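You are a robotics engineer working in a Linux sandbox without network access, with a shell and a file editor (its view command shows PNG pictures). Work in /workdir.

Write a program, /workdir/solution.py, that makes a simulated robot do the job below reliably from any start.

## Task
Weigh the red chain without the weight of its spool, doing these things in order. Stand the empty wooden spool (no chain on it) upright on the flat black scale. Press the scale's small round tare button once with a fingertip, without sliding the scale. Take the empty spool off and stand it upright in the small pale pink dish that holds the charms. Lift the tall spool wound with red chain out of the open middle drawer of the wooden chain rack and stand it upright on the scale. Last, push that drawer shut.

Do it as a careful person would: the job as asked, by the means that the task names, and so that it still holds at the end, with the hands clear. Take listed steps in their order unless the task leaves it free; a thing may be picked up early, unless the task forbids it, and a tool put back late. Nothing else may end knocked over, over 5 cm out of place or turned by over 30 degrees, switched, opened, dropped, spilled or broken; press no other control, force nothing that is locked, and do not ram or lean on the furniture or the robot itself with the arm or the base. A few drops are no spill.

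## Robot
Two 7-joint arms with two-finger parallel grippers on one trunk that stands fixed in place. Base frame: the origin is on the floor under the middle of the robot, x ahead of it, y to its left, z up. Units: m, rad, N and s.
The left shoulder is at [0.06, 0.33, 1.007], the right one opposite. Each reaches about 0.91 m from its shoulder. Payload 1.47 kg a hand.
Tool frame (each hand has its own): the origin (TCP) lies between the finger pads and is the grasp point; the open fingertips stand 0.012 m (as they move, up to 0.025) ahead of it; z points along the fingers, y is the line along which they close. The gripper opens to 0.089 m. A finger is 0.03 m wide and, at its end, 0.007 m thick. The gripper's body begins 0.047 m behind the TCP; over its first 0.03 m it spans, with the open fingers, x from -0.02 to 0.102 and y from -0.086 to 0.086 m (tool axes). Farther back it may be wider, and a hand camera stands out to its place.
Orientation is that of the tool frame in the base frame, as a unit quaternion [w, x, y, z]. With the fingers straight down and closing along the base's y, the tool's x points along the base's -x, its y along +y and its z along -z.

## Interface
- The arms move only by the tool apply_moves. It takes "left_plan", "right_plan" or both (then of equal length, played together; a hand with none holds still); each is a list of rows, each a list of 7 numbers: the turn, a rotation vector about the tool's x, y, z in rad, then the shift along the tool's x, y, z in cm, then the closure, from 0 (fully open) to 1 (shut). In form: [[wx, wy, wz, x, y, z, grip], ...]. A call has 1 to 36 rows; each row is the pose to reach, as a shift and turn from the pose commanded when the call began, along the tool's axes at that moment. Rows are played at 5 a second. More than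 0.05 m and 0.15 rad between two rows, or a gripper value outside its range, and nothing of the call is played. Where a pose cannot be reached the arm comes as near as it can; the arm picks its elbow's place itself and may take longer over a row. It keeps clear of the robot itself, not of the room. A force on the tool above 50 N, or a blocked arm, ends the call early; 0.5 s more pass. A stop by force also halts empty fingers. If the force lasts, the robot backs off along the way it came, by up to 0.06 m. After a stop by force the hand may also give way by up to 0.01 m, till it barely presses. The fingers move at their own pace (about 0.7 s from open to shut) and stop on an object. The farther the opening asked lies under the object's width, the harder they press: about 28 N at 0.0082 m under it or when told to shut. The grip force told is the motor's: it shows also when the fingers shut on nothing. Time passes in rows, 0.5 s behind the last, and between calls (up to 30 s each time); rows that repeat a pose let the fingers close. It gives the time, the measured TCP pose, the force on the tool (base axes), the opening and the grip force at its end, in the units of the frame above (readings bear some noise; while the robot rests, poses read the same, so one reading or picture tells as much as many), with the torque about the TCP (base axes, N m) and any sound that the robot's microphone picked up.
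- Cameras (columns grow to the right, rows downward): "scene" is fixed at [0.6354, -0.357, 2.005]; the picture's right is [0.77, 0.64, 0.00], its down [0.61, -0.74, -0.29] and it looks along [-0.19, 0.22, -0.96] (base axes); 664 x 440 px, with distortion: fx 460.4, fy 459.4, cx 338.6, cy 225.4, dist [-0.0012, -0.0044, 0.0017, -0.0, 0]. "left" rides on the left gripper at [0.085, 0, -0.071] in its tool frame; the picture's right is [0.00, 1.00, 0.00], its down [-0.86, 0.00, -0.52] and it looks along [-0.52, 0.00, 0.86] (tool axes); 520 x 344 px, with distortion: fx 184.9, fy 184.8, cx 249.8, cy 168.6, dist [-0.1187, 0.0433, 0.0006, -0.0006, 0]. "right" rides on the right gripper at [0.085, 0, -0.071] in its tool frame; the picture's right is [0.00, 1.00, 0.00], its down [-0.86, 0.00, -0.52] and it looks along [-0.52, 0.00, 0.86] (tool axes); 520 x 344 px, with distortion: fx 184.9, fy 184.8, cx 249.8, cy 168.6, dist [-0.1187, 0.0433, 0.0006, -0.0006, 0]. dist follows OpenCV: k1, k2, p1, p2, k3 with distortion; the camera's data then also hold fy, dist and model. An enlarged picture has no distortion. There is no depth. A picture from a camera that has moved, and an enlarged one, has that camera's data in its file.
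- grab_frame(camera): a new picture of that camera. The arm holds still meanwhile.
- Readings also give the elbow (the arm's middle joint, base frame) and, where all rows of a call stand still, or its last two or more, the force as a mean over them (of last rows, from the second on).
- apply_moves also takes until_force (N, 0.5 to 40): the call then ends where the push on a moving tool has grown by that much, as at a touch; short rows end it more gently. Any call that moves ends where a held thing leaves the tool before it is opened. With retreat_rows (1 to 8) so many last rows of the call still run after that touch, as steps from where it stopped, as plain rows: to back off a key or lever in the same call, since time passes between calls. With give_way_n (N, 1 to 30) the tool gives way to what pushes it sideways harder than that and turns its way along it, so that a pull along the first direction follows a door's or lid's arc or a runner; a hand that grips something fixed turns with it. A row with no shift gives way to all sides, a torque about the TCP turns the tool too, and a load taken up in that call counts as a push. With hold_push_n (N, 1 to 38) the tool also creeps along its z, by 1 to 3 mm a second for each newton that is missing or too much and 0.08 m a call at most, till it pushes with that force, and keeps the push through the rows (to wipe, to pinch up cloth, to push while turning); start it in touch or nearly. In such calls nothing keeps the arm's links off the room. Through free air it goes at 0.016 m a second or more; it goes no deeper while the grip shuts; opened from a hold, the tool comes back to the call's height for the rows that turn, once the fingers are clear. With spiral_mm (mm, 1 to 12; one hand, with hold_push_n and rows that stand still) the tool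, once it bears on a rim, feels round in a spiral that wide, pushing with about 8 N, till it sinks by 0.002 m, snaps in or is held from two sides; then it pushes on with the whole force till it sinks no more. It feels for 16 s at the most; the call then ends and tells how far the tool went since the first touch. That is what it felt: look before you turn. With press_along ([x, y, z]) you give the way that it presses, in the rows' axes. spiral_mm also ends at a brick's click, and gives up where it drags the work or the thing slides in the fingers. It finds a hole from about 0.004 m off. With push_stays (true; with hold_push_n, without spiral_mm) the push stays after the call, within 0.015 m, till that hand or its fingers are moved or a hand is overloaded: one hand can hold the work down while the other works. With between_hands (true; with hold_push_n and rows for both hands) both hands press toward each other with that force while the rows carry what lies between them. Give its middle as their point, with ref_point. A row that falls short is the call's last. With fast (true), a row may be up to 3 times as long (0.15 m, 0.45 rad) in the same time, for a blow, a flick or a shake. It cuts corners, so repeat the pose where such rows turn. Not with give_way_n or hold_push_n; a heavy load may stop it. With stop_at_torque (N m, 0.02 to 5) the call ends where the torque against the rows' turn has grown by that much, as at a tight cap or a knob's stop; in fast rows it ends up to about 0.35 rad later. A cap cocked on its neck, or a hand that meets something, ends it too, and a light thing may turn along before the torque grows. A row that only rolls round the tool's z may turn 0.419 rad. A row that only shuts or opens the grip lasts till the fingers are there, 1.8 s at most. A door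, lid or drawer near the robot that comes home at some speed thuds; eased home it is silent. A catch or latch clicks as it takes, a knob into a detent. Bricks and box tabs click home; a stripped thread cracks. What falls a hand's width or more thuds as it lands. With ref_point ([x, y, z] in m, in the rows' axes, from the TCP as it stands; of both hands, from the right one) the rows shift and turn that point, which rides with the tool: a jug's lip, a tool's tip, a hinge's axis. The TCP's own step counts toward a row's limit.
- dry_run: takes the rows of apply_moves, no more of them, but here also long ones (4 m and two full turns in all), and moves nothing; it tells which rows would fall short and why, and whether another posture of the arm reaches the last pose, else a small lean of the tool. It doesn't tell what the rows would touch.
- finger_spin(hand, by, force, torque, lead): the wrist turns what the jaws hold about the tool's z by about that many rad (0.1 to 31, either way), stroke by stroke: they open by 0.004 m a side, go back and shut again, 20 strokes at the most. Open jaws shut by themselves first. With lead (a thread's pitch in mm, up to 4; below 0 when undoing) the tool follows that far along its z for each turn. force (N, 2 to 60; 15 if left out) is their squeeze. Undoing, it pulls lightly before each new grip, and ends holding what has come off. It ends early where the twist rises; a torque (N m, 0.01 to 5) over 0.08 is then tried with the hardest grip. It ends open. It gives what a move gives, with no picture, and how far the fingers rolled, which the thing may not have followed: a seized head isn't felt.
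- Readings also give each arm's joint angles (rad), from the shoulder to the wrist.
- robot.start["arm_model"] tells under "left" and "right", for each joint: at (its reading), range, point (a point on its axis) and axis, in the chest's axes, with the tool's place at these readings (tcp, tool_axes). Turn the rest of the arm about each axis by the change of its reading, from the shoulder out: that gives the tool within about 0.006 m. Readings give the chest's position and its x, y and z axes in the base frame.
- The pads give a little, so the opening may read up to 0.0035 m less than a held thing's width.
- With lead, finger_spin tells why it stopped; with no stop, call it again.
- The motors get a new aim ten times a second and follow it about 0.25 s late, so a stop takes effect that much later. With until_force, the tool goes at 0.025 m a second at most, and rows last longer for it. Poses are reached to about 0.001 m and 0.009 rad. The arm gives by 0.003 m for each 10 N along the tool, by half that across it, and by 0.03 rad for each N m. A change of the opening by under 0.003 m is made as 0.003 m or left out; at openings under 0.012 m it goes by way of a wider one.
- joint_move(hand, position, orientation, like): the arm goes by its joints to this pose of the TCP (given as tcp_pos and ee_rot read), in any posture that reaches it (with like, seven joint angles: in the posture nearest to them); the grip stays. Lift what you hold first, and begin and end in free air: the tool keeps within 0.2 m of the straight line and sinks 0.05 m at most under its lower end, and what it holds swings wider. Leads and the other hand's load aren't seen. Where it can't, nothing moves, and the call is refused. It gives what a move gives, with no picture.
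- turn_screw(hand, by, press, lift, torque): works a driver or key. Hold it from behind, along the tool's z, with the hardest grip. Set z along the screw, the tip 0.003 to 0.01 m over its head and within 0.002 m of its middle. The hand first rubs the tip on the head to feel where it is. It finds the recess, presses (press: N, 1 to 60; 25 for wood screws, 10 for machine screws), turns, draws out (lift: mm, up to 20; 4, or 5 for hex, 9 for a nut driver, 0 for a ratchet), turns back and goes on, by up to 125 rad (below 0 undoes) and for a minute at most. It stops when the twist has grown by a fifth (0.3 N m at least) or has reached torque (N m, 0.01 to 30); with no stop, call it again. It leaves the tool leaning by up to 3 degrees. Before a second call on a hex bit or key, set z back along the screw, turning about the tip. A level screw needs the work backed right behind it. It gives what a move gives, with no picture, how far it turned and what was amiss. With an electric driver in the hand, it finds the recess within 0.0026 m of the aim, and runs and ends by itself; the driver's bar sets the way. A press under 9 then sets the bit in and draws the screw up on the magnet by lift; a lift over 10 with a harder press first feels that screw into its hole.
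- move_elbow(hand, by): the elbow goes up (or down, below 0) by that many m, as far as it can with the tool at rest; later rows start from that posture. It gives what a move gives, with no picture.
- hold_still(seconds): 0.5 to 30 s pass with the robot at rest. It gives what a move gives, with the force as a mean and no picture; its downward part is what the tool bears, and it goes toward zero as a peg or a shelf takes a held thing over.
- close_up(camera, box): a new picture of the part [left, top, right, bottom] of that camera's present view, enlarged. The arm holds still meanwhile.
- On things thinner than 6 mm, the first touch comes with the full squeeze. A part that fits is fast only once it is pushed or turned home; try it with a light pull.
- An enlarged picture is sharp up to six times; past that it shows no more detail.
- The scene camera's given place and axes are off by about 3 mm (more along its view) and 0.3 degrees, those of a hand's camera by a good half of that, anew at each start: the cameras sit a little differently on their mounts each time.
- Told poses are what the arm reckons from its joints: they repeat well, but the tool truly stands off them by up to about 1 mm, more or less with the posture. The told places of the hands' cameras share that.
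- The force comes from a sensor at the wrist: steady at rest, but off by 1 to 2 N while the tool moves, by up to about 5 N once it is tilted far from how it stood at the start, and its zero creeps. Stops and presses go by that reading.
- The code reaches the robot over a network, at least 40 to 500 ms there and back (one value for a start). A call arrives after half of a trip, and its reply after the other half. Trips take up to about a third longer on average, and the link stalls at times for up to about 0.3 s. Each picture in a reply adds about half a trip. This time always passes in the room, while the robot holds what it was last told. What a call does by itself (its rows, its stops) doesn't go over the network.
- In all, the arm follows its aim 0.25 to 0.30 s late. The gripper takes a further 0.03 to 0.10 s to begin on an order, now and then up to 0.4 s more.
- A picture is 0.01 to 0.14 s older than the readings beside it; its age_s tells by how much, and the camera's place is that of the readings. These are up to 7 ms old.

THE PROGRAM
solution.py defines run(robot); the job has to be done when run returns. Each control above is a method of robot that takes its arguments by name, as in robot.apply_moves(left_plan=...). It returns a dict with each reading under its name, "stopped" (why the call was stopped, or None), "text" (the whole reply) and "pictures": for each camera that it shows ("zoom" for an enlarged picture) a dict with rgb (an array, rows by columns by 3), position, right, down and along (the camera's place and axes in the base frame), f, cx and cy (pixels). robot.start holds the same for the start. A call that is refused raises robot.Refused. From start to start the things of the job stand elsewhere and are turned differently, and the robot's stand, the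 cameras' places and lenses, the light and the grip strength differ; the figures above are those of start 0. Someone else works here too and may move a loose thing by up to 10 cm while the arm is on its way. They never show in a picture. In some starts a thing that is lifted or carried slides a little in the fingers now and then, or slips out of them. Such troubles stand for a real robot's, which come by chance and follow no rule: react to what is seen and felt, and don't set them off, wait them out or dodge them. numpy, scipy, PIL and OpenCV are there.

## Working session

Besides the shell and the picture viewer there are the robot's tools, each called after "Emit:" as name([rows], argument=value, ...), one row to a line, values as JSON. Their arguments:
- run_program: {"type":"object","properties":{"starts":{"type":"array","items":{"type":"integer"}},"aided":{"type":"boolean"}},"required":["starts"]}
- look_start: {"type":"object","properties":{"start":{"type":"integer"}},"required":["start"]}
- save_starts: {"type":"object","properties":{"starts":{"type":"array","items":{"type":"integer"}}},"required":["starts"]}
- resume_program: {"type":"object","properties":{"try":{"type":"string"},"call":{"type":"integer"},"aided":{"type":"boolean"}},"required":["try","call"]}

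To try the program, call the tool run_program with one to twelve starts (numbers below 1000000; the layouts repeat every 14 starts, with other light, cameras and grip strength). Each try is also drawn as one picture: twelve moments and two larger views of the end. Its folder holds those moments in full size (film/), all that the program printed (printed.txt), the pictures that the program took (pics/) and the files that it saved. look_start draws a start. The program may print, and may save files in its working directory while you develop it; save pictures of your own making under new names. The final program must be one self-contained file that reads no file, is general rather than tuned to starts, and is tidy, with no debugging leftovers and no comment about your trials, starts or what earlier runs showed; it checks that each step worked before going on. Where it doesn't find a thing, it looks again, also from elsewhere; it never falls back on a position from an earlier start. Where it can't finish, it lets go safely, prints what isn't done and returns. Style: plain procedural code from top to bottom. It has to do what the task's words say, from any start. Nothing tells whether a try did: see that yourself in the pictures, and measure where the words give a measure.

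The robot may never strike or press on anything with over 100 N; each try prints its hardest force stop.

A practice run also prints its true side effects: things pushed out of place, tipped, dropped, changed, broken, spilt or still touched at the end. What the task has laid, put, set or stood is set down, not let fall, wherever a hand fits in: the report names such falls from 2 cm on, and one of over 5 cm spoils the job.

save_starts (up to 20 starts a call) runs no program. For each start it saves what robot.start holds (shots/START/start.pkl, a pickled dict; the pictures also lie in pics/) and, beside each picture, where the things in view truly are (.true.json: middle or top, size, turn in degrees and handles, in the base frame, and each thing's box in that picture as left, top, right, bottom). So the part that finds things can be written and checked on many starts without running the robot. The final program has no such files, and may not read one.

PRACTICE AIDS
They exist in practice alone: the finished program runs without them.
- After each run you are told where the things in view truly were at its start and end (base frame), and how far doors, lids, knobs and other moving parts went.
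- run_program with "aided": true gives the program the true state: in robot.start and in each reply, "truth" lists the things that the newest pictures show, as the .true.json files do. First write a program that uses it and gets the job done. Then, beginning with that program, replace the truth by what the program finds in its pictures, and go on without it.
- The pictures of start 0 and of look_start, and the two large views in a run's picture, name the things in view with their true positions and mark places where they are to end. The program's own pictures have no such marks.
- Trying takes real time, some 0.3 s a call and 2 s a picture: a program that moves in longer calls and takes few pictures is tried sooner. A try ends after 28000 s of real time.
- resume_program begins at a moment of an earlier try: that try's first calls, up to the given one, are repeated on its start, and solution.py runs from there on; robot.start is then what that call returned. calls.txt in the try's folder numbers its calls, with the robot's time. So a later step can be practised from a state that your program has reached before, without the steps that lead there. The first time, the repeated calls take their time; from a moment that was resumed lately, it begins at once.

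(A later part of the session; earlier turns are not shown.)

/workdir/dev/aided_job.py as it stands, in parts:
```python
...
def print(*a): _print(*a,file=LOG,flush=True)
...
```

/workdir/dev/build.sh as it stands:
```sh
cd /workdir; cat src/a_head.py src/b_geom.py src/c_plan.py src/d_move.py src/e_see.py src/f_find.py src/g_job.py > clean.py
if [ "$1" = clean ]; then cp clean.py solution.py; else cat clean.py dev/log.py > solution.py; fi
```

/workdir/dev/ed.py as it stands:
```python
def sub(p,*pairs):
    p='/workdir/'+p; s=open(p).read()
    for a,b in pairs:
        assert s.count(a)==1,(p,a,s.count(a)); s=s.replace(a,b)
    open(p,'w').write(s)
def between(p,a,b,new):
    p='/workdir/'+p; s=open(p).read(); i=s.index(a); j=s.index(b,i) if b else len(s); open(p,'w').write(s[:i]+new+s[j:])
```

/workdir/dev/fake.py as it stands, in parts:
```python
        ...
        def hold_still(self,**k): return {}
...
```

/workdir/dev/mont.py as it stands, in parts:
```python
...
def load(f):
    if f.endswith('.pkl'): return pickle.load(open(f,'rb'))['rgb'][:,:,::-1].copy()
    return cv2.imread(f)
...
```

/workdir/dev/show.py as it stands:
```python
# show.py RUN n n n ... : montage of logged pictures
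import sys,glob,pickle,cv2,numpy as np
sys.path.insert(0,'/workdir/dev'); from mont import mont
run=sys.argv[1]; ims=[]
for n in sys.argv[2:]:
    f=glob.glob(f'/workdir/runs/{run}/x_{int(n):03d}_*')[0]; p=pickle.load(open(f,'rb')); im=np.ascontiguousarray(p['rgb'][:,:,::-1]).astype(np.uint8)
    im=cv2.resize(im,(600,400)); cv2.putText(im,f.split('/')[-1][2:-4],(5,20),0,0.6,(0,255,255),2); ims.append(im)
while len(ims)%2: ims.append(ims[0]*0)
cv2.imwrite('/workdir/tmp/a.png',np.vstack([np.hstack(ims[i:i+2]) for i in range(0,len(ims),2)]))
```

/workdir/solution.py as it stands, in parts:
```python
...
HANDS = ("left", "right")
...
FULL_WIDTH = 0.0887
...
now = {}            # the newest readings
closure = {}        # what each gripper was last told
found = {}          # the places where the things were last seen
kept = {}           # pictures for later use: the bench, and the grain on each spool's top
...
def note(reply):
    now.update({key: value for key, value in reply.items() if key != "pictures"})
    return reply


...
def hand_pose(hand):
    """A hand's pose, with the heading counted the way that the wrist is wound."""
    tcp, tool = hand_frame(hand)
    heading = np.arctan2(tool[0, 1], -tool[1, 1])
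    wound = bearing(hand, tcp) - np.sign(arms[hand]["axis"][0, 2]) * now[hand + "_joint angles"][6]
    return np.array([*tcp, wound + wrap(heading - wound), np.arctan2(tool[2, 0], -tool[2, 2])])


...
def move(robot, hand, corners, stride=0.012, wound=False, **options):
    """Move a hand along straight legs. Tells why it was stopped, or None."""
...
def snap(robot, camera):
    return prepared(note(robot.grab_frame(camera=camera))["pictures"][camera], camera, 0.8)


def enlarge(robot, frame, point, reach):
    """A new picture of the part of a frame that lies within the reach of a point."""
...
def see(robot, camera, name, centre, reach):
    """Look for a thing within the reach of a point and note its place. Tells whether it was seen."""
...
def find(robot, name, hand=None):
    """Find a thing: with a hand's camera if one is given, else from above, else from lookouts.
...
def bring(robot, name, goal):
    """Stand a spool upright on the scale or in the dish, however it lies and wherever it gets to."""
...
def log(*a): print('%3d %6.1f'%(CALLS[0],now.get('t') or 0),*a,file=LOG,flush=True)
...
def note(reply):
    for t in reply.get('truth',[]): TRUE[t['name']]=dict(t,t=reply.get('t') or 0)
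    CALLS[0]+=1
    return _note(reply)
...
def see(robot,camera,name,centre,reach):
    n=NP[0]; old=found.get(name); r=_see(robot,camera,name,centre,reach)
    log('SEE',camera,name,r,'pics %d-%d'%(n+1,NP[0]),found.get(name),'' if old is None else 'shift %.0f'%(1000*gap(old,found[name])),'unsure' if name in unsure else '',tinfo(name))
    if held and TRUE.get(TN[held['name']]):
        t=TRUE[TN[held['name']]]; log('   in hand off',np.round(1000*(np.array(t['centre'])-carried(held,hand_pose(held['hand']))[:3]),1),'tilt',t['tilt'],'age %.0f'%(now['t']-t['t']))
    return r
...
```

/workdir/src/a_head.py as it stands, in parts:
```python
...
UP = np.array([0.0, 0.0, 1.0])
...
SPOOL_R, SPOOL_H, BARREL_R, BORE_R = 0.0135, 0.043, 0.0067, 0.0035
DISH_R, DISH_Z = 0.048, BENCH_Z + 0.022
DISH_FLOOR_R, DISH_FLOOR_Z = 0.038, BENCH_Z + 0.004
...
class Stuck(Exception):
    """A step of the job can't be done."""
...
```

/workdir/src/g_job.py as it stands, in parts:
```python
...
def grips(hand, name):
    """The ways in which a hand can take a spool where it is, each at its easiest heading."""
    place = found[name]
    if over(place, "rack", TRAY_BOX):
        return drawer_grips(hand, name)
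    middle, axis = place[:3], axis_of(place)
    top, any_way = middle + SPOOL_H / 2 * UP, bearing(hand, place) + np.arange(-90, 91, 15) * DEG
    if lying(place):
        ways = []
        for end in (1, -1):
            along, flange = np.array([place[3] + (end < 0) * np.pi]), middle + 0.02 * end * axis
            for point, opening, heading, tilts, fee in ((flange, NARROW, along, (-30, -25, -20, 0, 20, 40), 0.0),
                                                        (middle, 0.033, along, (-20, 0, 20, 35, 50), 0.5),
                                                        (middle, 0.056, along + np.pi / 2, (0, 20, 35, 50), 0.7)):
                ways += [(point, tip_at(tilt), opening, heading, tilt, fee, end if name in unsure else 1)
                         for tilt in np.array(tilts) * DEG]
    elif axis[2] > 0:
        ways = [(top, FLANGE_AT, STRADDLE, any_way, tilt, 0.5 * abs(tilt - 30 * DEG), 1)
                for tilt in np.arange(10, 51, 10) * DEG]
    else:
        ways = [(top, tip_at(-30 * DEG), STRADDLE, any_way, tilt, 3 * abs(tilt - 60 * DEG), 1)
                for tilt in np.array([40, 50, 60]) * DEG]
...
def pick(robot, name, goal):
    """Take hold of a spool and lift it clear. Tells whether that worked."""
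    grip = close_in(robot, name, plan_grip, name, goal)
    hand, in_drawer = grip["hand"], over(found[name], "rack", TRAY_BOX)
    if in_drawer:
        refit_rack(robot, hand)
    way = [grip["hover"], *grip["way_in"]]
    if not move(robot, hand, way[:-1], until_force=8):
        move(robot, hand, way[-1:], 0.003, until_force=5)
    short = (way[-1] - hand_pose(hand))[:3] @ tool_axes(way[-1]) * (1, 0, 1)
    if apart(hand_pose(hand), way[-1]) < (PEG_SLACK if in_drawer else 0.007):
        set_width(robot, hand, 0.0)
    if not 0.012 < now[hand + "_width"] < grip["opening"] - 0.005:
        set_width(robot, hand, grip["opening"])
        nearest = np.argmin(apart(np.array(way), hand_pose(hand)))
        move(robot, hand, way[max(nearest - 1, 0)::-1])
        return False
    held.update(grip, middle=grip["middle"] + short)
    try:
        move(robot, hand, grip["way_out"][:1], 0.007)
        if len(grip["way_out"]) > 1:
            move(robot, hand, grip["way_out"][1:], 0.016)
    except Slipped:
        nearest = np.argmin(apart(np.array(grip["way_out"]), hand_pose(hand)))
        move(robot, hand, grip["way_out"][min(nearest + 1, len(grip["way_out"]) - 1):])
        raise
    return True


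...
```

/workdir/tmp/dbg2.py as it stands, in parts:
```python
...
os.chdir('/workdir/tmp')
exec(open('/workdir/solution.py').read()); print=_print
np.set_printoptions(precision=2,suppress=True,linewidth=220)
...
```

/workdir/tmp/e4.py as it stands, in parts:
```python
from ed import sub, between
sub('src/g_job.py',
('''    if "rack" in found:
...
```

```bash
cd /workdir; ls dev; cat dev/log.py; sed -n 78,86p runs/030_start231/calls.txt | cut -c1-150
```

```text
aided_job.py
base.py
build.sh
build_aided.sh
drop.py
e1.py
e2.py
e3.py
ed.py
fake.py
geo.py
harness.sh
kin.py
log.py
look_fallen.py
mix.py
mixdbg.py
mont.py
show.py
sum.sh
vt.py


# ---- development logging
import pickle, time, traceback
np.set_printoptions(precision=3,suppress=True,linewidth=200)
TRUE={}; LOG=open('log.txt','w'); CALLS=[0]; NP=[0]
def log(*a): print('%3d %6.1f'%(CALLS[0],now.get('t') or 0),*a,file=LOG,flush=True)
TN={'empty':'empty spool','red':'red enamel chain spool','scale':'bench scale','dish':'charm dish'}
_note=note
def note(reply):
    for t in reply.get('truth',[]): TRUE[t['name']]=dict(t,t=reply.get('t') or 0)
    CALLS[0]+=1
    return _note(reply)
_play=play
MOVES=[]
def play(robot,hand,poses,**o):
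    q0,t0=list(now[hand+'_joint angles']),now['t']
    try:
        s=_play(robot,hand,poses,**o)
        MOVES.append((hand,q0,np.array(poses),list(now[hand+'_joint angles']),now['t']-t0,s,o)); pickle.dump((arms,MOVES),open('moves.pkl','wb'))
    except Slipped: log('SLIPPED',hand_pose(hand),now['stopped']); raise
    log('   move',hand[0],len(poses),hand_pose(hand),'miss %.1f'%(1000*apart(hand_pose(hand),np.array(poses[-1]))),'F',np.round(now[hand+'_wrist_force'],1),'w',now[hand+'_width'],(s or '')[:40],'CLICK' if 'click' in now['text'] else '','THUD' if 'thud' in now['text'] else '')
    return s
_prepared=prepared
def prepared(p,camera,soft):
    NP[0]+=1; q=dict(p); q['state']={k:v for k,v in now.items() if k not in('text','arm_model')}; q['state'].update(held=dict(held),found=dict(found),unsure=set(unsure))
    pickle.dump(q,open('x_%03d_%s%s.pkl'%(NP[0],camera,'_z' if soft>1 else ''),'wb'))
    return _prepared(p,camera,soft)
def tinfo(name):
    t=TRUE.get(TN[name])
    if not t or name not in found: return ''
    c=np.array(t.get('centre') or t['top']); return 'err %s tilt %s age %.0f'%(np.round(1000*(found[name][:3]-c)),t.get('tilt'),now['t']-t['t'])
_see=see
def see(robot,camera,name,centre,reach):
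    n=NP[0]; old=found.get(name); r=_see(robot,camera,name,centre,reach)
    log('SEE',camera,name,r,'pics %d-%d'%(n+1,NP[0]),found.get(name),'' if old is None else 'shift %.0f'%(1000*gap(old,found[name])),'unsure' if name in unsure else '',tinfo(name))
    if held and TRUE.get(TN[held['name']]):
        t=TRUE[TN[held['name']]]; log('   in hand off',np.round(1000*(np.array(t['centre'])-carried(held,hand_pose(held['hand']))[:3]),1),'tilt',t['tilt'],'age %.0f'%(now['t']-t['t']))
    return r
def traced(name,show):
    f=globals()[name]
    def g(*a):
        t=time.time(); r=f(*a); log(name,[x for x in a if isinstance(x,str)],show(r),'%.1fs'%(time.time()-t)); return r
    globals()[name]=g
traced('plan_grip',lambda g:(g['hand'],g['way_in'][-1],g['opening'],round(g['cost'],2)))
traced('plan_rest',lambda g:(g['hand'],g['pose'],g['on_goal'],round(g['cost'],2)))
traced('plan_press',lambda g:(g['hand'],g['pose'],round(g['cost'],2)))
traced('plan_route',lambda r:r is not None)
for n in('shows_zero','drawer_out','likeness','sight_rack','pick','plan_push'): traced(n,lambda r:r)
_search=search; LAST=[]
def search(picture,shape,*a):
    r=_search(picture,shape,*a)
    if r and (picture['softness']>1 or shape not in('face','profile')): log('      fit',picture['camera'],NP[0],shape,' '.join('%.2f'%x[1] for x in r[:3]))
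    return r
_run=run
def run(robot):
    try: _run(robot)
    except Exception: log(traceback.format_exc()); raise
    log('END',found)
78 142.4 s apply_moves
79 146.5 s apply_moves
80 149.1 s hold_still
81 149.3 s grab_frame
82 149.7 s close_up
83 149.9 s close_up
84 151.7 s apply_moves
85 155.0 s apply_moves
86 155.2 s grab_frame
```

```bash
cd /workdir; cat > dev/resume.py <<'E'
# resume.py RUN PIC NAME GOAL : solution.py that takes up the state of a logged picture and brings a spool to its goal
import sys,glob,pickle,base64,os,numpy as np
run,n,name,goal=sys.argv[1:5]; os.system('sh /workdir/dev/build.sh')
st=pickle.load(open(glob.glob(f'/workdir/runs/{run}/x_{int(n):03d}_*')[0],'rb'))['state']
arms=pickle.load(open(f'/workdir/runs/{run}/moves.pkl','rb'))[0]
blob=repr(({h:{k:v.tolist() for k,v in a.items()} for h,a in arms.items()},{k:np.array(v).tolist() for k,v in st['found'].items()}))
open('/workdir/solution.py','a').write(f'''

def run(robot):
    A,F={blob}
    note(robot.start); note(robot.hold_still(seconds=0.5))
    arms.update({{h:{{k:np.array(v) for k,v in a.items()}} for h,a in A.items()}}); found.update({{k:np.array(v) for k,v in F.items()}})
    for h in HANDS: closure[h]=float(np.clip(1-now[h+'_width']/FULL_WIDTH,0,1))
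    kept['bench']=snap(robot,'scene')
    try:
        find(robot,{name!r}); bring(robot,{name!r},{goal!r}); print('Done.')
    except Stuck as e: print('Stuck',e)
    except Exception: log(traceback.format_exc()); raise
''')
E
python3 dev/resume.py 030_start231 32 red scale
```

```text
(no output)
```

Emit:
resume_program(try="030_start231", call=80, aided=true)

```text
start 231: the program ran to its end; ended at 218 s after 48 calls; force stops 0; side effects: none; picture: runs/032_start231/film.png
truly, at the start (base frame, m): empty spool middle [0.481, -0.198, 0.962], turned -154.0 degrees; bench scale pan top [0.783, 0.088, 0.958], turned -81.0 degrees; bench scale tare button middle [0.689, 0.017, 0.959], slid to -0.0 (shut 0.0, open 0.002); charm dish top [0.67, -0.17, 0.944], turned -115.0 degrees; red enamel chain spool middle [0.596, 0.352, 1.109], turned -90.0 degrees; middle chain drawer middle [0.571, 0.409, 1.106], slid to 0.125 (shut 0.0, open 0.125); bench scale middle [0.765, 0.085, 0.949], turned -81.0 degrees; green bead chain middle [0.529, 0.305, 1.123]; blue enamel chain middle [0.529, 0.325, 1.124]; red enamel chain middle [0.53, 0.345, 1.125]; rainbow enamel chain middle [0.53, 0.365, 1.127]; green enamel chain middle [0.53, 0.404, 1.126]; gold figaro chain middle [0.53, 0.423, 1.125]; gold rolo chain middle [0.53, 0.443, 1.124]; gold wheat chain middle [0.53, 0.465, 1.127]; pink bead chain spool middle [0.63, 0.297, 1.102], turned -90.0 degrees
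truly, at the end (base frame, m): empty spool middle [0.672, -0.17, 0.968], turned -52.0 degrees; bench scale pan top [0.783, 0.088, 0.958], turned -81.0 degrees; bench scale tare button middle [0.689, 0.017, 0.959], slid to -0.0 (shut 0.0, open 0.002); charm dish top [0.67, -0.17, 0.944], turned -115.0 degrees; red enamel chain spool middle [0.782, 0.089, 0.987], turned -122.0 degrees; middle chain drawer middle [0.571, 0.409, 1.106], slid to 0.125 (shut 0.0, open 0.125); bench scale middle [0.765, 0.085, 0.949], turned -81.0 degrees; pink bead chain spool middle [0.63, 0.297, 1.102], turned -90.0 degrees; rose gold heart chain spool middle [0.754, 0.279, 1.226], turned -90.0 degrees; rose gold paperclip chain spool middle [0.802, 0.295, 1.226], turned -90.0 degrees; gold flower charm middle [0.662, -0.159, 0.945], turned 125.0 degrees; charm dish middle [0.67, -0.17, 0.952], turned -115.0 degrees; gold star charm middle [0.664, -0.183, 0.945], turned -115.0 degrees; silver disc chain spool middle [0.667, 0.355, 0.976], turned -90.0 degrees; pearl chain spool middle [0.802, 0.355, 1.226], turned -90.0 degrees; chunky paperclip chain middle [0.69, 0.347, 1.248]
truly, parts that move: bench scale tare button slides from 0 (shut) to 2 (open) mm: -0 at the start, -0 to -0 on the way, -0 at the end; middle chain drawer slides from 0 (shut) to 125 (open) mm: 125 at the start, 125 to 125 on the way, 125 at the end; bottom chain drawer slides from 0 (shut) to 125 (open) mm: 0 at the start, 0 to 0 on the way, 0 at the end
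Done.
```

```bash
cd /workdir; sh dev/build.sh; grep -v "  fit" runs/032_start231/log.txt | cut -c1-200
```

```text
  5  150.3 SEE scene red True pics 2-3 [0.591 0.339 1.102 0.    0.   ] shift 34  err [-4.  4. -7.] tilt 0 age 150
  5  150.3 plan_grip ['red', 'scale'] ('left', array([ 0.593,  0.339,  1.131, -0.004,  0.349]), 0.039, np.float64(0.7)) 0.2s
  6  153.0 plan_route ['left'] True 0.8s
  7  156.4    move l 11 [ 0.475  0.34   1.253 -0.004  0.73 ] miss 1.9 F [-0.3 -0.4  0. ] w 0.0389   
 10  156.4 SEE left red True pics 4-6 [0.593 0.335 1.102 0.    0.   ] shift 4  err [-2.  0. -7.] tilt 0 age 156
 10  156.4 plan_grip ['red', 'scale'] ('left', array([ 0.596,  0.335,  1.131, -0.004,  0.349]), 0.039, np.float64(0.64)) 0.1s
 12  156.4 SEE left red True pics 7-8 [0.593 0.335 1.102 0.    0.   ] shift 0  err [-2.  0. -7.] tilt 0 age 156
 12  156.4 plan_grip ['red', 'scale'] ('left', array([ 0.595,  0.335,  1.131, -0.004,  0.349]), 0.039, np.float64(0.64)) 0.1s
 14  167.4    move l 21 [ 0.595  0.335  1.154 -0.009  0.352] miss 1.9 F [-0.6 -0.2 -0.3] w 0.0389   
 15  169.5    move l 9 [ 0.595  0.335  1.143 -0.006  0.35 ] miss 11.9 F [-1.1  0.   0.8] w 0.0389 stopped in row 7 (left hand): the force   
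 17  172.3    move l 3 [0.596 0.335 1.152 0.003 0.344] miss 3.0 F [-0.1 -0.4 -0.5] w 0.0274   
 18  176.7 SLIPPED [ 0.587  0.118  1.209 -0.009  0.559] stopped in row 20 (left hand): the held thing left the tool; the commanded pose is now the measured one
 19  177.8    move l 2 [ 0.588  0.119  1.209 -0.001  0.559] miss 1.0 F [-0.5 -0.4 -0.3] w 0.0   
 28  180.4 SEE scene red True pics 10-17 [0.567 0.129 0.961 0.    0.   ] shift 29 unsure err [-2.  3. -8.] tilt 0 age 180
 28  180.4 plan_grip ['red', 'scale'] ('left', array([0.568, 0.129, 0.982, 0.408, 0.698]), 0.048, np.float64(1.54)) 0.7s
 29  185.1 plan_route ['left'] True 0.5s
 30  187.7    move l 7 [0.54  0.118 1.042 0.408 0.695] miss 1.6 F [-0.5 -0.4  0.1] w 0.0475   
 33  187.7 likeness [] 0.7247479 0.0s
 33  187.7 SEE left red True pics 18-20 [0.568 0.125 0.961 0.    0.   ] shift 4  err [-1. -1. -8.] tilt 0 age 188
 33  187.7 plan_grip ['red', 'scale'] ('left', array([0.568, 0.126, 0.982, 0.403, 0.698]), 0.048, np.float64(1.41)) 0.7s
 35  187.7 SEE left red True pics 21-22 [0.568 0.126 0.961 0.    0.   ] shift 0  err [-1. -0. -8.] tilt 0 age 188
 35  187.7 plan_grip ['red', 'scale'] ('left', array([0.568, 0.126, 0.982, 0.403, 0.698]), 0.048, np.float64(1.41)) 0.7s
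 36  193.4    move l 7 [0.568 0.126 1.004 0.399 0.702] miss 1.4 F [-0.2 -0.2  0.1] w 0.0475   
 37  195.9    move l 9 [0.569 0.126 0.982 0.399 0.702] miss 1.5 F [-0.4  0.   0.2] w 0.0475   
 39  199.8    move l 8 [0.569 0.125 1.029 0.399 0.694] miss 1.6 F [-0.3 -0.2 -0.1] w 0.0266   
 39  199.8 pick ['red', 'scale'] True 21.1s
 39  199.8 plan_rest ['scale'] ('left', array([0.783, 0.088, 1.   , 0.375, 0.698]), True, np.float64(1.94)) 0.1s
 39  199.8 plan_route ['left'] True 1.3s
 40  204.4    move l 13 [0.742 0.073 1.029 0.379 0.697] miss 1.9 F [-0.4 -0.2 -0.4] w 0.0266   
 41  204.4 SEE left scale True pics 23-23 [0.763 0.085 0.958 4.872 0.   ] shift 1  err [-2.  0.  9.] tilt 0 age 204
 41  204.4    in hand off [0.7 0.6 8.1] tilt 1 age 204
 41  204.4 plan_rest ['scale'] ('left', array([0.782, 0.089, 1.   , 0.375, 0.698]), True, np.float64(1.95)) 0.1s
 42  206.6    move l 5 [0.781 0.089 1.029 0.372 0.702] miss 1.6 F [-0.2 -0.1  0. ] w 0.0266   
 43  208.4    move l 6 [0.782 0.088 1.012 0.372 0.698] miss 1.2 F [-0.4 -0.1 -0.2] w 0.0266   
 44  212.4    move l 24 [0.782 0.088 1.    0.373 0.698] miss 10.3 F [-0.2 -0.6  0.8] w 0.0266 stopped in row 17 (left hand): the force  
 46  216.6    move l 9 [0.755 0.078 1.06  0.379 0.695] miss 1.8 F [-0.1 -0.4 -0.2] w 0.0482   
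 47  216.6 SEE left scale True pics 24-24 [0.763 0.085 0.958 4.87  0.   ] shift 1  err [-2.  0.  9.] tilt 0 age 217
 49  216.6 SEE left red True pics 25-26 [0.78  0.089 0.979 0.    0.   ] shift 2  err [-2. -0. -8.] tilt 0 age 217
```

```bash
cd /workdir; python3 dev/resume.py 030_start231 32 red scale
```

```text
(no output)
```

Emit:
resume_program(try="030_start231", call=85, aided=true)

```text
start 231: the program ran to its end; ended at 210 s after 44 calls; force stops 0; side effects: middle spool tipped; picture: runs/033_start231/film.png
truly, at the start (base frame, m): empty spool middle [0.481, -0.198, 0.962], turned -154.0 degrees; bench scale pan top [0.783, 0.088, 0.958], turned -81.0 degrees; bench scale tare button middle [0.689, 0.017, 0.959], slid to -0.0 (shut 0.0, open 0.002); charm dish top [0.67, -0.17, 0.944], turned -115.0 degrees; red enamel chain spool middle [0.596, 0.352, 1.109], turned -90.0 degrees; middle chain drawer middle [0.571, 0.409, 1.106], slid to 0.125 (shut 0.0, open 0.125); bench scale middle [0.765, 0.085, 0.949], turned -81.0 degrees; green bead chain middle [0.529, 0.305, 1.123]; blue enamel chain middle [0.529, 0.325, 1.124]; red enamel chain middle [0.53, 0.345, 1.125]; rainbow enamel chain middle [0.53, 0.365, 1.127]; green enamel chain middle [0.53, 0.404, 1.126]; gold figaro chain middle [0.53, 0.423, 1.125]; gold rolo chain middle [0.53, 0.443, 1.124]; gold wheat chain middle [0.53, 0.465, 1.127]; pink bead chain spool middle [0.63, 0.297, 1.102], turned -90.0 degrees
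truly, at the end (base frame, m): empty spool middle [0.672, -0.17, 0.968], turned -52.0 degrees; bench scale pan top [0.783, 0.088, 0.958], turned -81.0 degrees; bench scale tare button middle [0.689, 0.017, 0.959], slid to -0.0 (shut 0.0, open 0.002); charm dish top [0.67, -0.17, 0.944], turned -115.0 degrees; red enamel chain spool middle [0.807, 0.169, 0.97], turned 57.0 degrees; middle chain drawer middle [0.571, 0.409, 1.106], slid to 0.1249 (shut 0.0, open 0.125); bench scale middle [0.765, 0.085, 0.949], turned -81.0 degrees; pink bead chain spool middle [0.63, 0.297, 1.102], turned -90.0 degrees; rose gold heart chain spool middle [0.754, 0.279, 1.226], turned -90.0 degrees; silver disc chain spool middle [0.667, 0.355, 0.976], turned -90.0 degrees; rose gold paperclip chain spool middle [0.802, 0.295, 1.226], turned -90.0 degrees; gold flower charm middle [0.662, -0.159, 0.945], turned 125.0 degrees; charm dish middle [0.67, -0.17, 0.952], turned -115.0 degrees; bottom chain drawer middle [0.667, 0.409, 0.982], slid to 0.0 (shut 0.0, open 0.125); chunky paperclip chain middle [0.69, 0.347, 1.248]; gold paperclip chain spool middle [0.629, 0.404, 1.102], turned -90.0 degrees
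truly, parts that move: bench scale tare button slides from 0 (shut) to 2 (open) mm: -0 at the start, -0 to -0 on the way, -0 at the end; middle chain drawer slides from 0 (shut) to 125 (open) mm: 125 at the start, 124.9 to 125 on the way, 124.9 at the end; bottom chain drawer slides from 0 (shut) to 125 (open) mm: 0 at the start, 0 to 0 on the way, 0 at the end
Stuck no hand can bring the red spool to the scale
```

Emit:
resume_program(try="030_start231", call=95, aided=true)

```text
start 231: the program ran to its end; ended at 217 s after 27 calls; force stops 0; side effects: none; picture: runs/034_start231/film.png
truly, at the start (base frame, m): empty spool middle [0.481, -0.198, 0.962], turned -154.0 degrees; bench scale pan top [0.783, 0.088, 0.958], turned -81.0 degrees; bench scale tare button middle [0.689, 0.017, 0.959], slid to -0.0 (shut 0.0, open 0.002); charm dish top [0.67, -0.17, 0.944], turned -115.0 degrees; red enamel chain spool middle [0.596, 0.352, 1.109], turned -90.0 degrees; middle chain drawer middle [0.571, 0.409, 1.106], slid to 0.125 (shut 0.0, open 0.125); bench scale middle [0.765, 0.085, 0.949], turned -81.0 degrees; green bead chain middle [0.529, 0.305, 1.123]; blue enamel chain middle [0.529, 0.325, 1.124]; red enamel chain middle [0.53, 0.345, 1.125]; rainbow enamel chain middle [0.53, 0.365, 1.127]; green enamel chain middle [0.53, 0.404, 1.126]; gold figaro chain middle [0.53, 0.423, 1.125]; gold rolo chain middle [0.53, 0.443, 1.124]; gold wheat chain middle [0.53, 0.465, 1.127]; pink bead chain spool middle [0.63, 0.297, 1.102], turned -90.0 degrees
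truly, at the end (base frame, m): empty spool middle [0.672, -0.17, 0.968], turned -52.0 degrees; bench scale pan top [0.783, 0.088, 0.958], turned -81.0 degrees; bench scale tare button middle [0.689, 0.017, 0.959], slid to -0.0 (shut 0.0, open 0.002); charm dish top [0.67, -0.17, 0.944], turned -115.0 degrees; red enamel chain spool middle [0.759, 0.088, 0.987], turned -135.0 degrees; middle chain drawer middle [0.571, 0.409, 1.106], slid to 0.1249 (shut 0.0, open 0.125); bench scale middle [0.765, 0.085, 0.949], turned -81.0 degrees; pink bead chain spool middle [0.63, 0.297, 1.102], turned -90.0 degrees; rose gold heart chain spool middle [0.754, 0.279, 1.226], turned -90.0 degrees; rose gold paperclip chain spool middle [0.802, 0.295, 1.226], turned -90.0 degrees; gold flower charm middle [0.662, -0.159, 0.945], turned 125.0 degrees; silver disc chain spool middle [0.667, 0.355, 0.976], turned -90.0 degrees; silver star charm middle [0.684, -0.169, 0.945], turned 5.0 degrees; charm dish middle [0.67, -0.17, 0.952], turned -115.0 degrees; gold star charm middle [0.664, -0.183, 0.945], turned -115.0 degrees; chunky paperclip chain middle [0.69, 0.347, 1.248]
truly, parts that move: bench scale tare button slides from 0 (shut) to 2 (open) mm: -0 at the start, -0 to -0 on the way, -0 at the end; middle chain drawer slides from 0 (shut) to 125 (open) mm: 125 at the start, 124.9 to 125 on the way, 124.9 at the end
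Done.
```

```bash
cd /workdir; for r in runs/033_start231 runs/034_start231; do grep -E "move|SLIP|in hand" $r/log.txt | cut -c1-200; echo; done
```

```text
 13  169.5    move l 21 [ 0.595  0.334  1.153 -0.011  0.352] miss 2.3 F [0.  0.1 0.1] w 0.0389   
 14  171.5    move l 9 [ 0.595  0.335  1.142 -0.001  0.342] miss 12.4 F [-0.9  0.3  1.1] w 0.0389 stopped in row 7 (left hand): the force   
 16  174.3    move l 3 [ 0.595  0.335  1.153 -0.009  0.352] miss 1.9 F [-0.2 -0.3 -0.7] w 0.0274   
 17  178.8 SLIPPED [ 0.588  0.119  1.21  -0.004  0.559] stopped in row 20 (left hand): the held thing left the tool; the commanded pose is now the measured one
 18  179.8    move l 2 [ 0.588  0.119  1.209 -0.004  0.559] miss 0.5 F [-0.6 -0.4 -0.4] w 0.0   
 29  190.6    move l 10 [0.715 0.115 1.051 0.648 0.869] miss 1.4 F [-0.4 -0.5 -0.1] w 0.0562   
 34  194.7    move l 4 [0.716 0.111 1.05  0.639 0.867] miss 2.0 F [-0.2  0.   0.2] w 0.0562   
 37  199.5    move l 7 [0.741 0.13  1.011 0.63  0.88 ] miss 2.6 F [ 0.  -0.3  0.3] w 0.0562   
 38  201.9    move l 9 [0.741 0.129 0.989 0.638 0.875] miss 1.3 F [-0.1  0.1  0.2] w 0.0562   
 41  207.6    move l 8 [0.717 0.111 1.049 0.633 0.867] miss 1.4 F [-0.2 -0.3  0.4] w 0.0565   

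  7  178.7    move l 4 [ 0.474  0.339  1.253 -0.003  0.738] miss 1.9 F [-0.8 -0.6 -0.3] w 0.0389   
 14  189.7    move l 21 [ 0.596  0.335  1.153 -0.007  0.352] miss 1.4 F [-0.3  0.3 -0.2] w 0.0389   
 15  191.8    move l 9 [ 0.595  0.336  1.143 -0.007  0.348] miss 12.0 F [-0.6  0.1  0.7] w 0.0389 stopped in row 7 (left hand): the force   
 17  194.5    move l 3 [ 0.596  0.335  1.152 -0.006  0.339] miss 2.9 F [ 0.1 -0.1 -0.3] w 0.0274   
 18  199.2    move l 20 [ 0.589  0.118  1.208 -0.002  0.559] miss 1.9 F [-0.2 -0.3 -0.2] w 0.0274   
 19  203.7    move l 13 [0.703 0.088 1.052 0.011 0.53 ] miss 2.5 F [-0.3 -0.3 -0.2] w 0.0274   
 20  203.7    in hand off [1.5 0.8 7.7] tilt 12 age 204
 21  205.8    move l 5 [0.747 0.089 1.051 0.013 0.522] miss 1.0 F [-0.3 -0.5 -0.3] w 0.0274   
 22  207.7    move l 6 [0.747 0.088 1.035 0.011 0.522] miss 1.2 F [-0.4 -0.5 -0.2] w 0.0274   
 23  211.9    move l 24 [0.747 0.087 1.022 0.021 0.524] miss 10.9 F [ 0.  -0.3  0.4] w 0.0274 stopped in row 18 (left hand): the force  
 25  215.9    move l 9 [0.717 0.087 1.083 0.01  0.524] miss 1.1 F [-0.2 -0.2  0.1] w 0.0389   
```

```bash
cd /workdir; sh dev/build.sh; grep -v "  fit" runs/033_start231/log.txt | cut -c1-200 | tail -24; ls runs/033_start231/x_* | tail -14 | xargs -n1 basename | tr '\n' ' '
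```

```text
  9  158.5 plan_grip ['red', 'scale'] ('left', array([ 0.595,  0.335,  1.131, -0.004,  0.349]), 0.039, np.float64(0.8)) 0.1s
 11  158.5 SEE left red True pics 7-8 [0.593 0.335 1.102 0.    0.   ] shift 0  err [-2.  0. -7.] tilt 0 age 158
 11  158.5 plan_grip ['red', 'scale'] ('left', array([ 0.595,  0.335,  1.131, -0.004,  0.349]), 0.039, np.float64(0.8)) 0.1s
 13  169.5    move l 21 [ 0.595  0.334  1.153 -0.011  0.352] miss 2.3 F [0.  0.1 0.1] w 0.0389   
 14  171.5    move l 9 [ 0.595  0.335  1.142 -0.001  0.342] miss 12.4 F [-0.9  0.3  1.1] w 0.0389 stopped in row 7 (left hand): the force   
 16  174.3    move l 3 [ 0.595  0.335  1.153 -0.009  0.352] miss 1.9 F [-0.2 -0.3 -0.7] w 0.0274   
 17  178.8 SLIPPED [ 0.588  0.119  1.21  -0.004  0.559] stopped in row 20 (left hand): the held thing left the tool; the commanded pose is now the measured one
 18  179.8    move l 2 [ 0.588  0.119  1.209 -0.004  0.559] miss 0.5 F [-0.6 -0.4 -0.4] w 0.0   
 27  182.5 SEE scene red True pics 10-17 [ 0.747  0.14   0.974 -0.922  1.588] shift 154 unsure err [-8. 11.  2.] tilt 90 age 182
 27  182.5 plan_grip ['red', 'scale'] ('left', array([0.74 , 0.134, 0.991, 0.648, 0.873]), 0.056, np.float64(3.12)) 1.2s
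 28  187.5 plan_route ['left'] True 0.4s
 29  190.6    move l 10 [0.715 0.115 1.051 0.648 0.869] miss 1.4 F [-0.4 -0.5 -0.1] w 0.0562   
 33  190.6 SEE left red True pics 18-21 [0.748 0.135 0.973 2.207 1.576] shift 5 unsure err [-7.  6.  1.] tilt 90 age 191
 33  190.6 plan_grip ['red', 'scale'] ('left', array([0.741, 0.129, 0.99 , 6.919, 0.873]), 0.056, np.float64(2.89)) 1.2s
 33  190.6 plan_route ['left'] True 0.4s
 34  194.7    move l 4 [0.716 0.111 1.05  0.639 0.867] miss 2.0 F [-0.2  0.   0.2] w 0.0562   
 36  194.7 SEE left red True pics 22-23 [0.749 0.135 0.972 2.206 1.564] shift 0 unsure err [-6.  6.  0.] tilt 90 age 195
 36  194.7 plan_grip ['red', 'scale'] ('left', array([0.741, 0.129, 0.989, 6.918, 0.873]), 0.056, np.float64(2.89)) 1.2s
 37  199.5    move l 7 [0.741 0.13  1.011 0.63  0.88 ] miss 2.6 F [ 0.  -0.3  0.3] w 0.0562   
 38  201.9    move l 9 [0.741 0.129 0.989 0.638 0.875] miss 1.3 F [-0.1  0.1  0.2] w 0.0562   
 41  207.6    move l 8 [0.717 0.111 1.049 0.633 0.867] miss 1.4 F [-0.2 -0.3  0.4] w 0.0565   
 41  207.6 pick ['red', 'scale'] False 29.3s
 41  207.6 plan_grip ['red', 'scale'] ('left', array([0.741, 0.129, 0.989, 6.918, 0.873]), 0.056, np.float64(2.89)) 1.3s
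 45  207.6 SEE left red True pics 24-27 [ 0.799  0.173  0.971 -0.808  1.437] shift 63 unsure err [-8.  4.  1.] tilt 80 age 208
x_014_scene_z.pkl x_015_scene_z.pkl x_016_scene_z.pkl x_017_scene_z.pkl x_018_left.pkl x_019_left_z.pkl x_020_left_z.pkl x_021_left_z.pkl x_022_left.pkl x_023_left_z.pkl x_024_left.pkl x_025_left_z.pkl x_026_left_z.pkl x_027_left_z.pkl 
```

```bash
cd /workdir; python3 dev/show.py 033_start231 22 23 24 26
```

```text
(no output)
```

View /workdir/tmp/a.png

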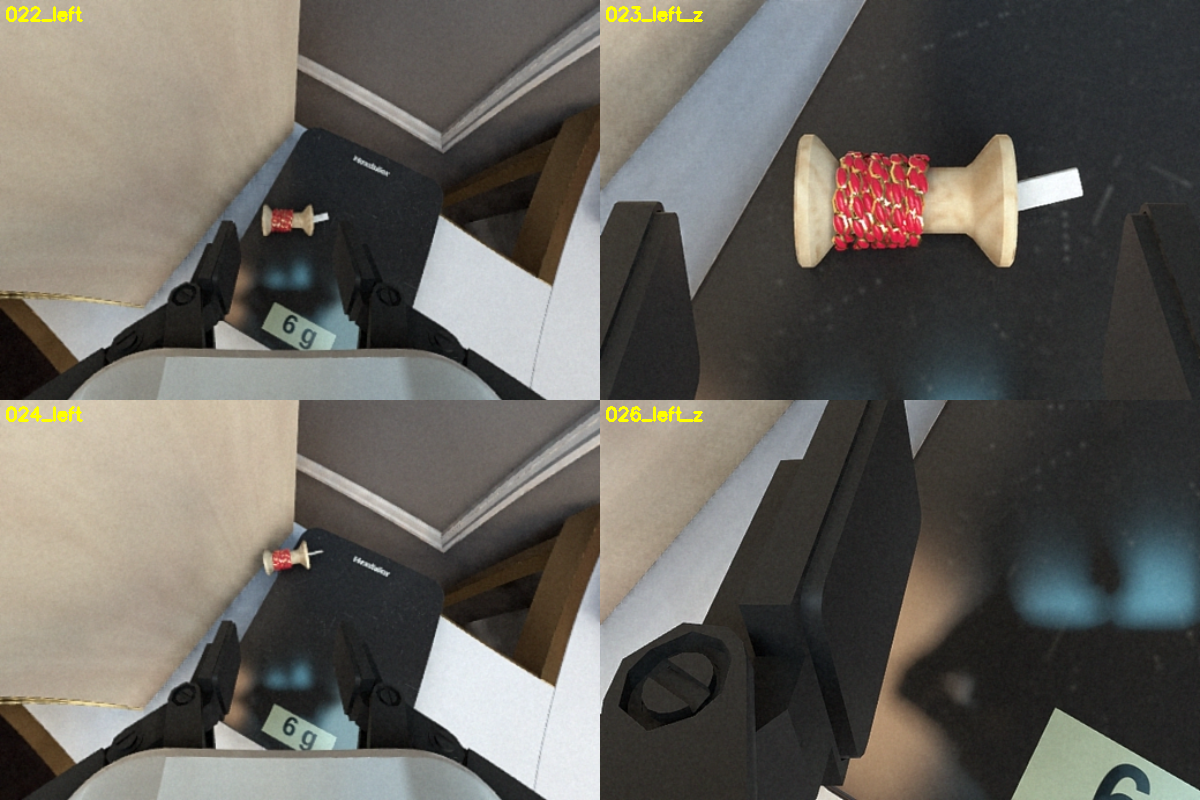

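```bash
cd /workdir; PYTHONPATH=dev python3 - <<'E'
from ed import *
sub('src/g_job.py',
('''        ways = []
        for end in (1, -1):''','''        ways, end_to_end = [], SPOOL_H + 0.013 + 2 * TAG_H * (name == "red")
        for end in (1, -1):'''),
('''(middle, 0.056, along + np.pi / 2,''','''(middle, end_to_end, along + np.pi / 2,'''))
sub('src/a_head.py',('''DISH_R, DISH_Z =''','''TAG_H = 0.014                       # a price tag stands out of the red spool's bore
DISH_R, DISH_Z ='''))
E
python3 dev/resume.py 030_start231 32 red scale
cat >> solution.py <<'E'
def run(robot,_r=run):
    global put
    def put(robot,goal):
        for k in range(3):
            note(robot.hold_still(seconds=2)); log('w',now['left_width'],now['left_grasp_force'])
            see(robot,'left','scale',found['scale'],0.16)
            p=hand_pose('left'); f=snap(robot,'left'); enlarge(robot,f,p[:3]-0.02*UP,0.04)
            move(robot,'left',[p+(0.03,-0.06,-0.05,0,0),p],0.016)
        raise Stuck('end')
    _r(robot)
E
sed -i 's/move(robot, hand, grip\["way_out"\]\[1:\], 0.016)/move(robot, hand, grip["way_out"][1:], 0.007)/' solution.py
```

```text
(no output)
```

Emit:
resume_program(try="030_start231", call=85, aided=true)

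```text
start 231: the program ran to its end; ended at 204 s after 32 calls; force stops 0; side effects: middle spool is still touched; picture: runs/035_start231/film.png
truly, at the start (base frame, m): empty spool middle [0.481, -0.198, 0.962], turned -154.0 degrees; bench scale pan top [0.783, 0.088, 0.958], turned -81.0 degrees; bench scale tare button middle [0.689, 0.017, 0.959], slid to -0.0 (shut 0.0, open 0.002); charm dish top [0.67, -0.17, 0.944], turned -115.0 degrees; red enamel chain spool middle [0.596, 0.352, 1.109], turned -90.0 degrees; middle chain drawer middle [0.571, 0.409, 1.106], slid to 0.125 (shut 0.0, open 0.125); bench scale middle [0.765, 0.085, 0.949], turned -81.0 degrees; green bead chain middle [0.529, 0.305, 1.123]; blue enamel chain middle [0.529, 0.325, 1.124]; red enamel chain middle [0.53, 0.345, 1.125]; rainbow enamel chain middle [0.53, 0.365, 1.127]; green enamel chain middle [0.53, 0.404, 1.126]; gold figaro chain middle [0.53, 0.423, 1.125]; gold rolo chain middle [0.53, 0.443, 1.124]; gold wheat chain middle [0.53, 0.465, 1.127]; pink bead chain spool middle [0.63, 0.297, 1.102], turned -90.0 degrees
truly, at the end (base frame, m): empty spool middle [0.672, -0.17, 0.968], turned -52.0 degrees; bench scale pan top [0.783, 0.088, 0.958], turned -81.0 degrees; bench scale tare button middle [0.689, 0.017, 0.959], slid to -0.0 (shut 0.0, open 0.002); charm dish top [0.67, -0.17, 0.944], turned -115.0 degrees; red enamel chain spool middle [0.596, 0.119, 1.177], turned -136.0 degrees; middle chain drawer middle [0.571, 0.409, 1.106], slid to 0.125 (shut 0.0, open 0.125); bench scale middle [0.765, 0.085, 0.949], turned -81.0 degrees; large gold paperclip chain middle [0.69, 0.249, 1.248]; rose gold heart chain middle [0.69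, 0.268, 1.251]; rose gold paperclip chain middle [0.69, 0.29, 1.251]; pink bead chain spool middle [0.63, 0.297, 1.102], turned -90.0 degrees; rose gold oval chain middle [0.69, 0.308, 1.249]; rose gold heart chain spool middle [0.754, 0.279, 1.226], turned -90.0 degrees; pearl chain middle [0.69, 0.327, 1.247]; chunky paperclip chain middle [0.69, 0.347, 1.248]; long oval chain middle [0.689, 0.368, 1.245]
truly, parts that move: bench scale tare button slides from 0 (shut) to 2 (open) mm: -0 at the start, -0 to -0 on the way, -0 at the end; middle chain drawer slides from 0 (shut) to 125 (open) mm: 125 at the start, 124.9 to 125 on the way, 125 at the end
Stuck end
```

```bash
cd /workdir; sh dev/build.sh; grep -E "move|SLIP|in hand| w " runs/035_start231/log.txt | cut -c1-200
```

```text
 13  169.3    move l 21 [ 0.595  0.335  1.153 -0.009  0.348] miss 1.3 F [-0.2  0.   0. ] w 0.0389   
 14  171.3    move l 9 [ 0.595  0.335  1.143 -0.01   0.348] miss 12.4 F [-0.9 -0.3  0.8] w 0.0389 stopped in row 7 (left hand): the force   
 16  174.1    move l 3 [ 0.596  0.335  1.152 -0.012  0.348] miss 2.7 F [-0.5 -0.3 -0.6] w 0.0274   
 17  178.9    move l 21 [ 0.587  0.251  1.208 -0.001  0.559] miss 1.8 F [-0.5 -0.5 -0.4] w 0.0274   
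 18  183.6    move l 20 [ 0.588  0.119  1.208 -0.003  0.561] miss 1.3 F [-0.3 -0.2 -0.7] w 0.0274   
 19  186.2 w 0.0274 27.7
 20  186.2    in hand off [ 1.1 -0.2  8.1] tilt 14 age 186
 23  190.3    move l 13 [ 0.589  0.119  1.209 -0.     0.561] miss 0.8 F [-0.6 -0.3 -0.5] w 0.0274   
 24  192.9 w 0.0274 27.7
 25  192.9    in hand off [1.8 0.1 7.8] tilt 14 age 193
 28  197.0    move l 13 [ 0.589  0.12   1.209 -0.001  0.559] miss 1.0 F [-0.6 -0.4 -0.4] w 0.0274   
 29  199.6 w 0.0274 27.9
 30  199.6    in hand off [ 1.8 -0.3  8. ] tilt 14 age 200
 33  203.6    move l 13 [ 0.588  0.119  1.21  -0.001  0.561] miss 1.3 F [-0.4 -0.5 -0.3] w 0.0274   
```

```bash
cd /workdir; cat > tmp/ns.py <<'E'
import glob,pickle,numpy as np
np.set_printoptions(precision=2,suppress=True,linewidth=200)
g={}; exec(open('/workdir/clean.py').read(),g)
rows=[]
for f in sorted(glob.glob('/workdir/runs/03[01]*/moves.pkl')):
    arms,M=pickle.load(open(f,'rb')); g['arms'].update(arms)
    for hand,q0,poses,q1,dt,s,o in M:
        if s or o.get('retreat_rows'): continue
        q=np.array([q0])
        for p in poses: q,_=g['follow'](hand,q,p[None],4)
        e=np.array(q1)-q[0]
        if np.abs(e).max()>0.08: print(f[14:26],hand[0],len(poses),'%.1f'%dt,'q0',np.array(q0),'real',np.array(q1),'err',e[[0,2,4]])
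        rows.append(np.abs(e).max())
print(len(rows),np.percentile(rows,[50,75,90,99])); print(arms['left']['range'].T)
E
python3 tmp/ns.py | tail -70
```

```text
030_start231 l 13 4.5 q0 [ 1.03  0.54 -0.51  1.42  1.19  1.27 -1.74] real [ 1.76 -0.   -0.8   1.97 -0.72  0.53  0.98] err [-0.14  0.14  0.01]
031_start231 l 13 4.7 q0 [ 1.02  0.55 -0.51  1.42  1.19  1.28 -1.75] real [ 1.77  0.   -0.79  1.96 -0.73  0.55  0.99] err [-0.11  0.12  0.01]
320 [0.01 0.02 0.03 0.07]
[[-3.05 -2.02 -3.05 -0.05 -3.05 -1.66 -3.05]
 [ 3.05  2.06  3.05  3.16  3.05  3.11  3.05]]
```

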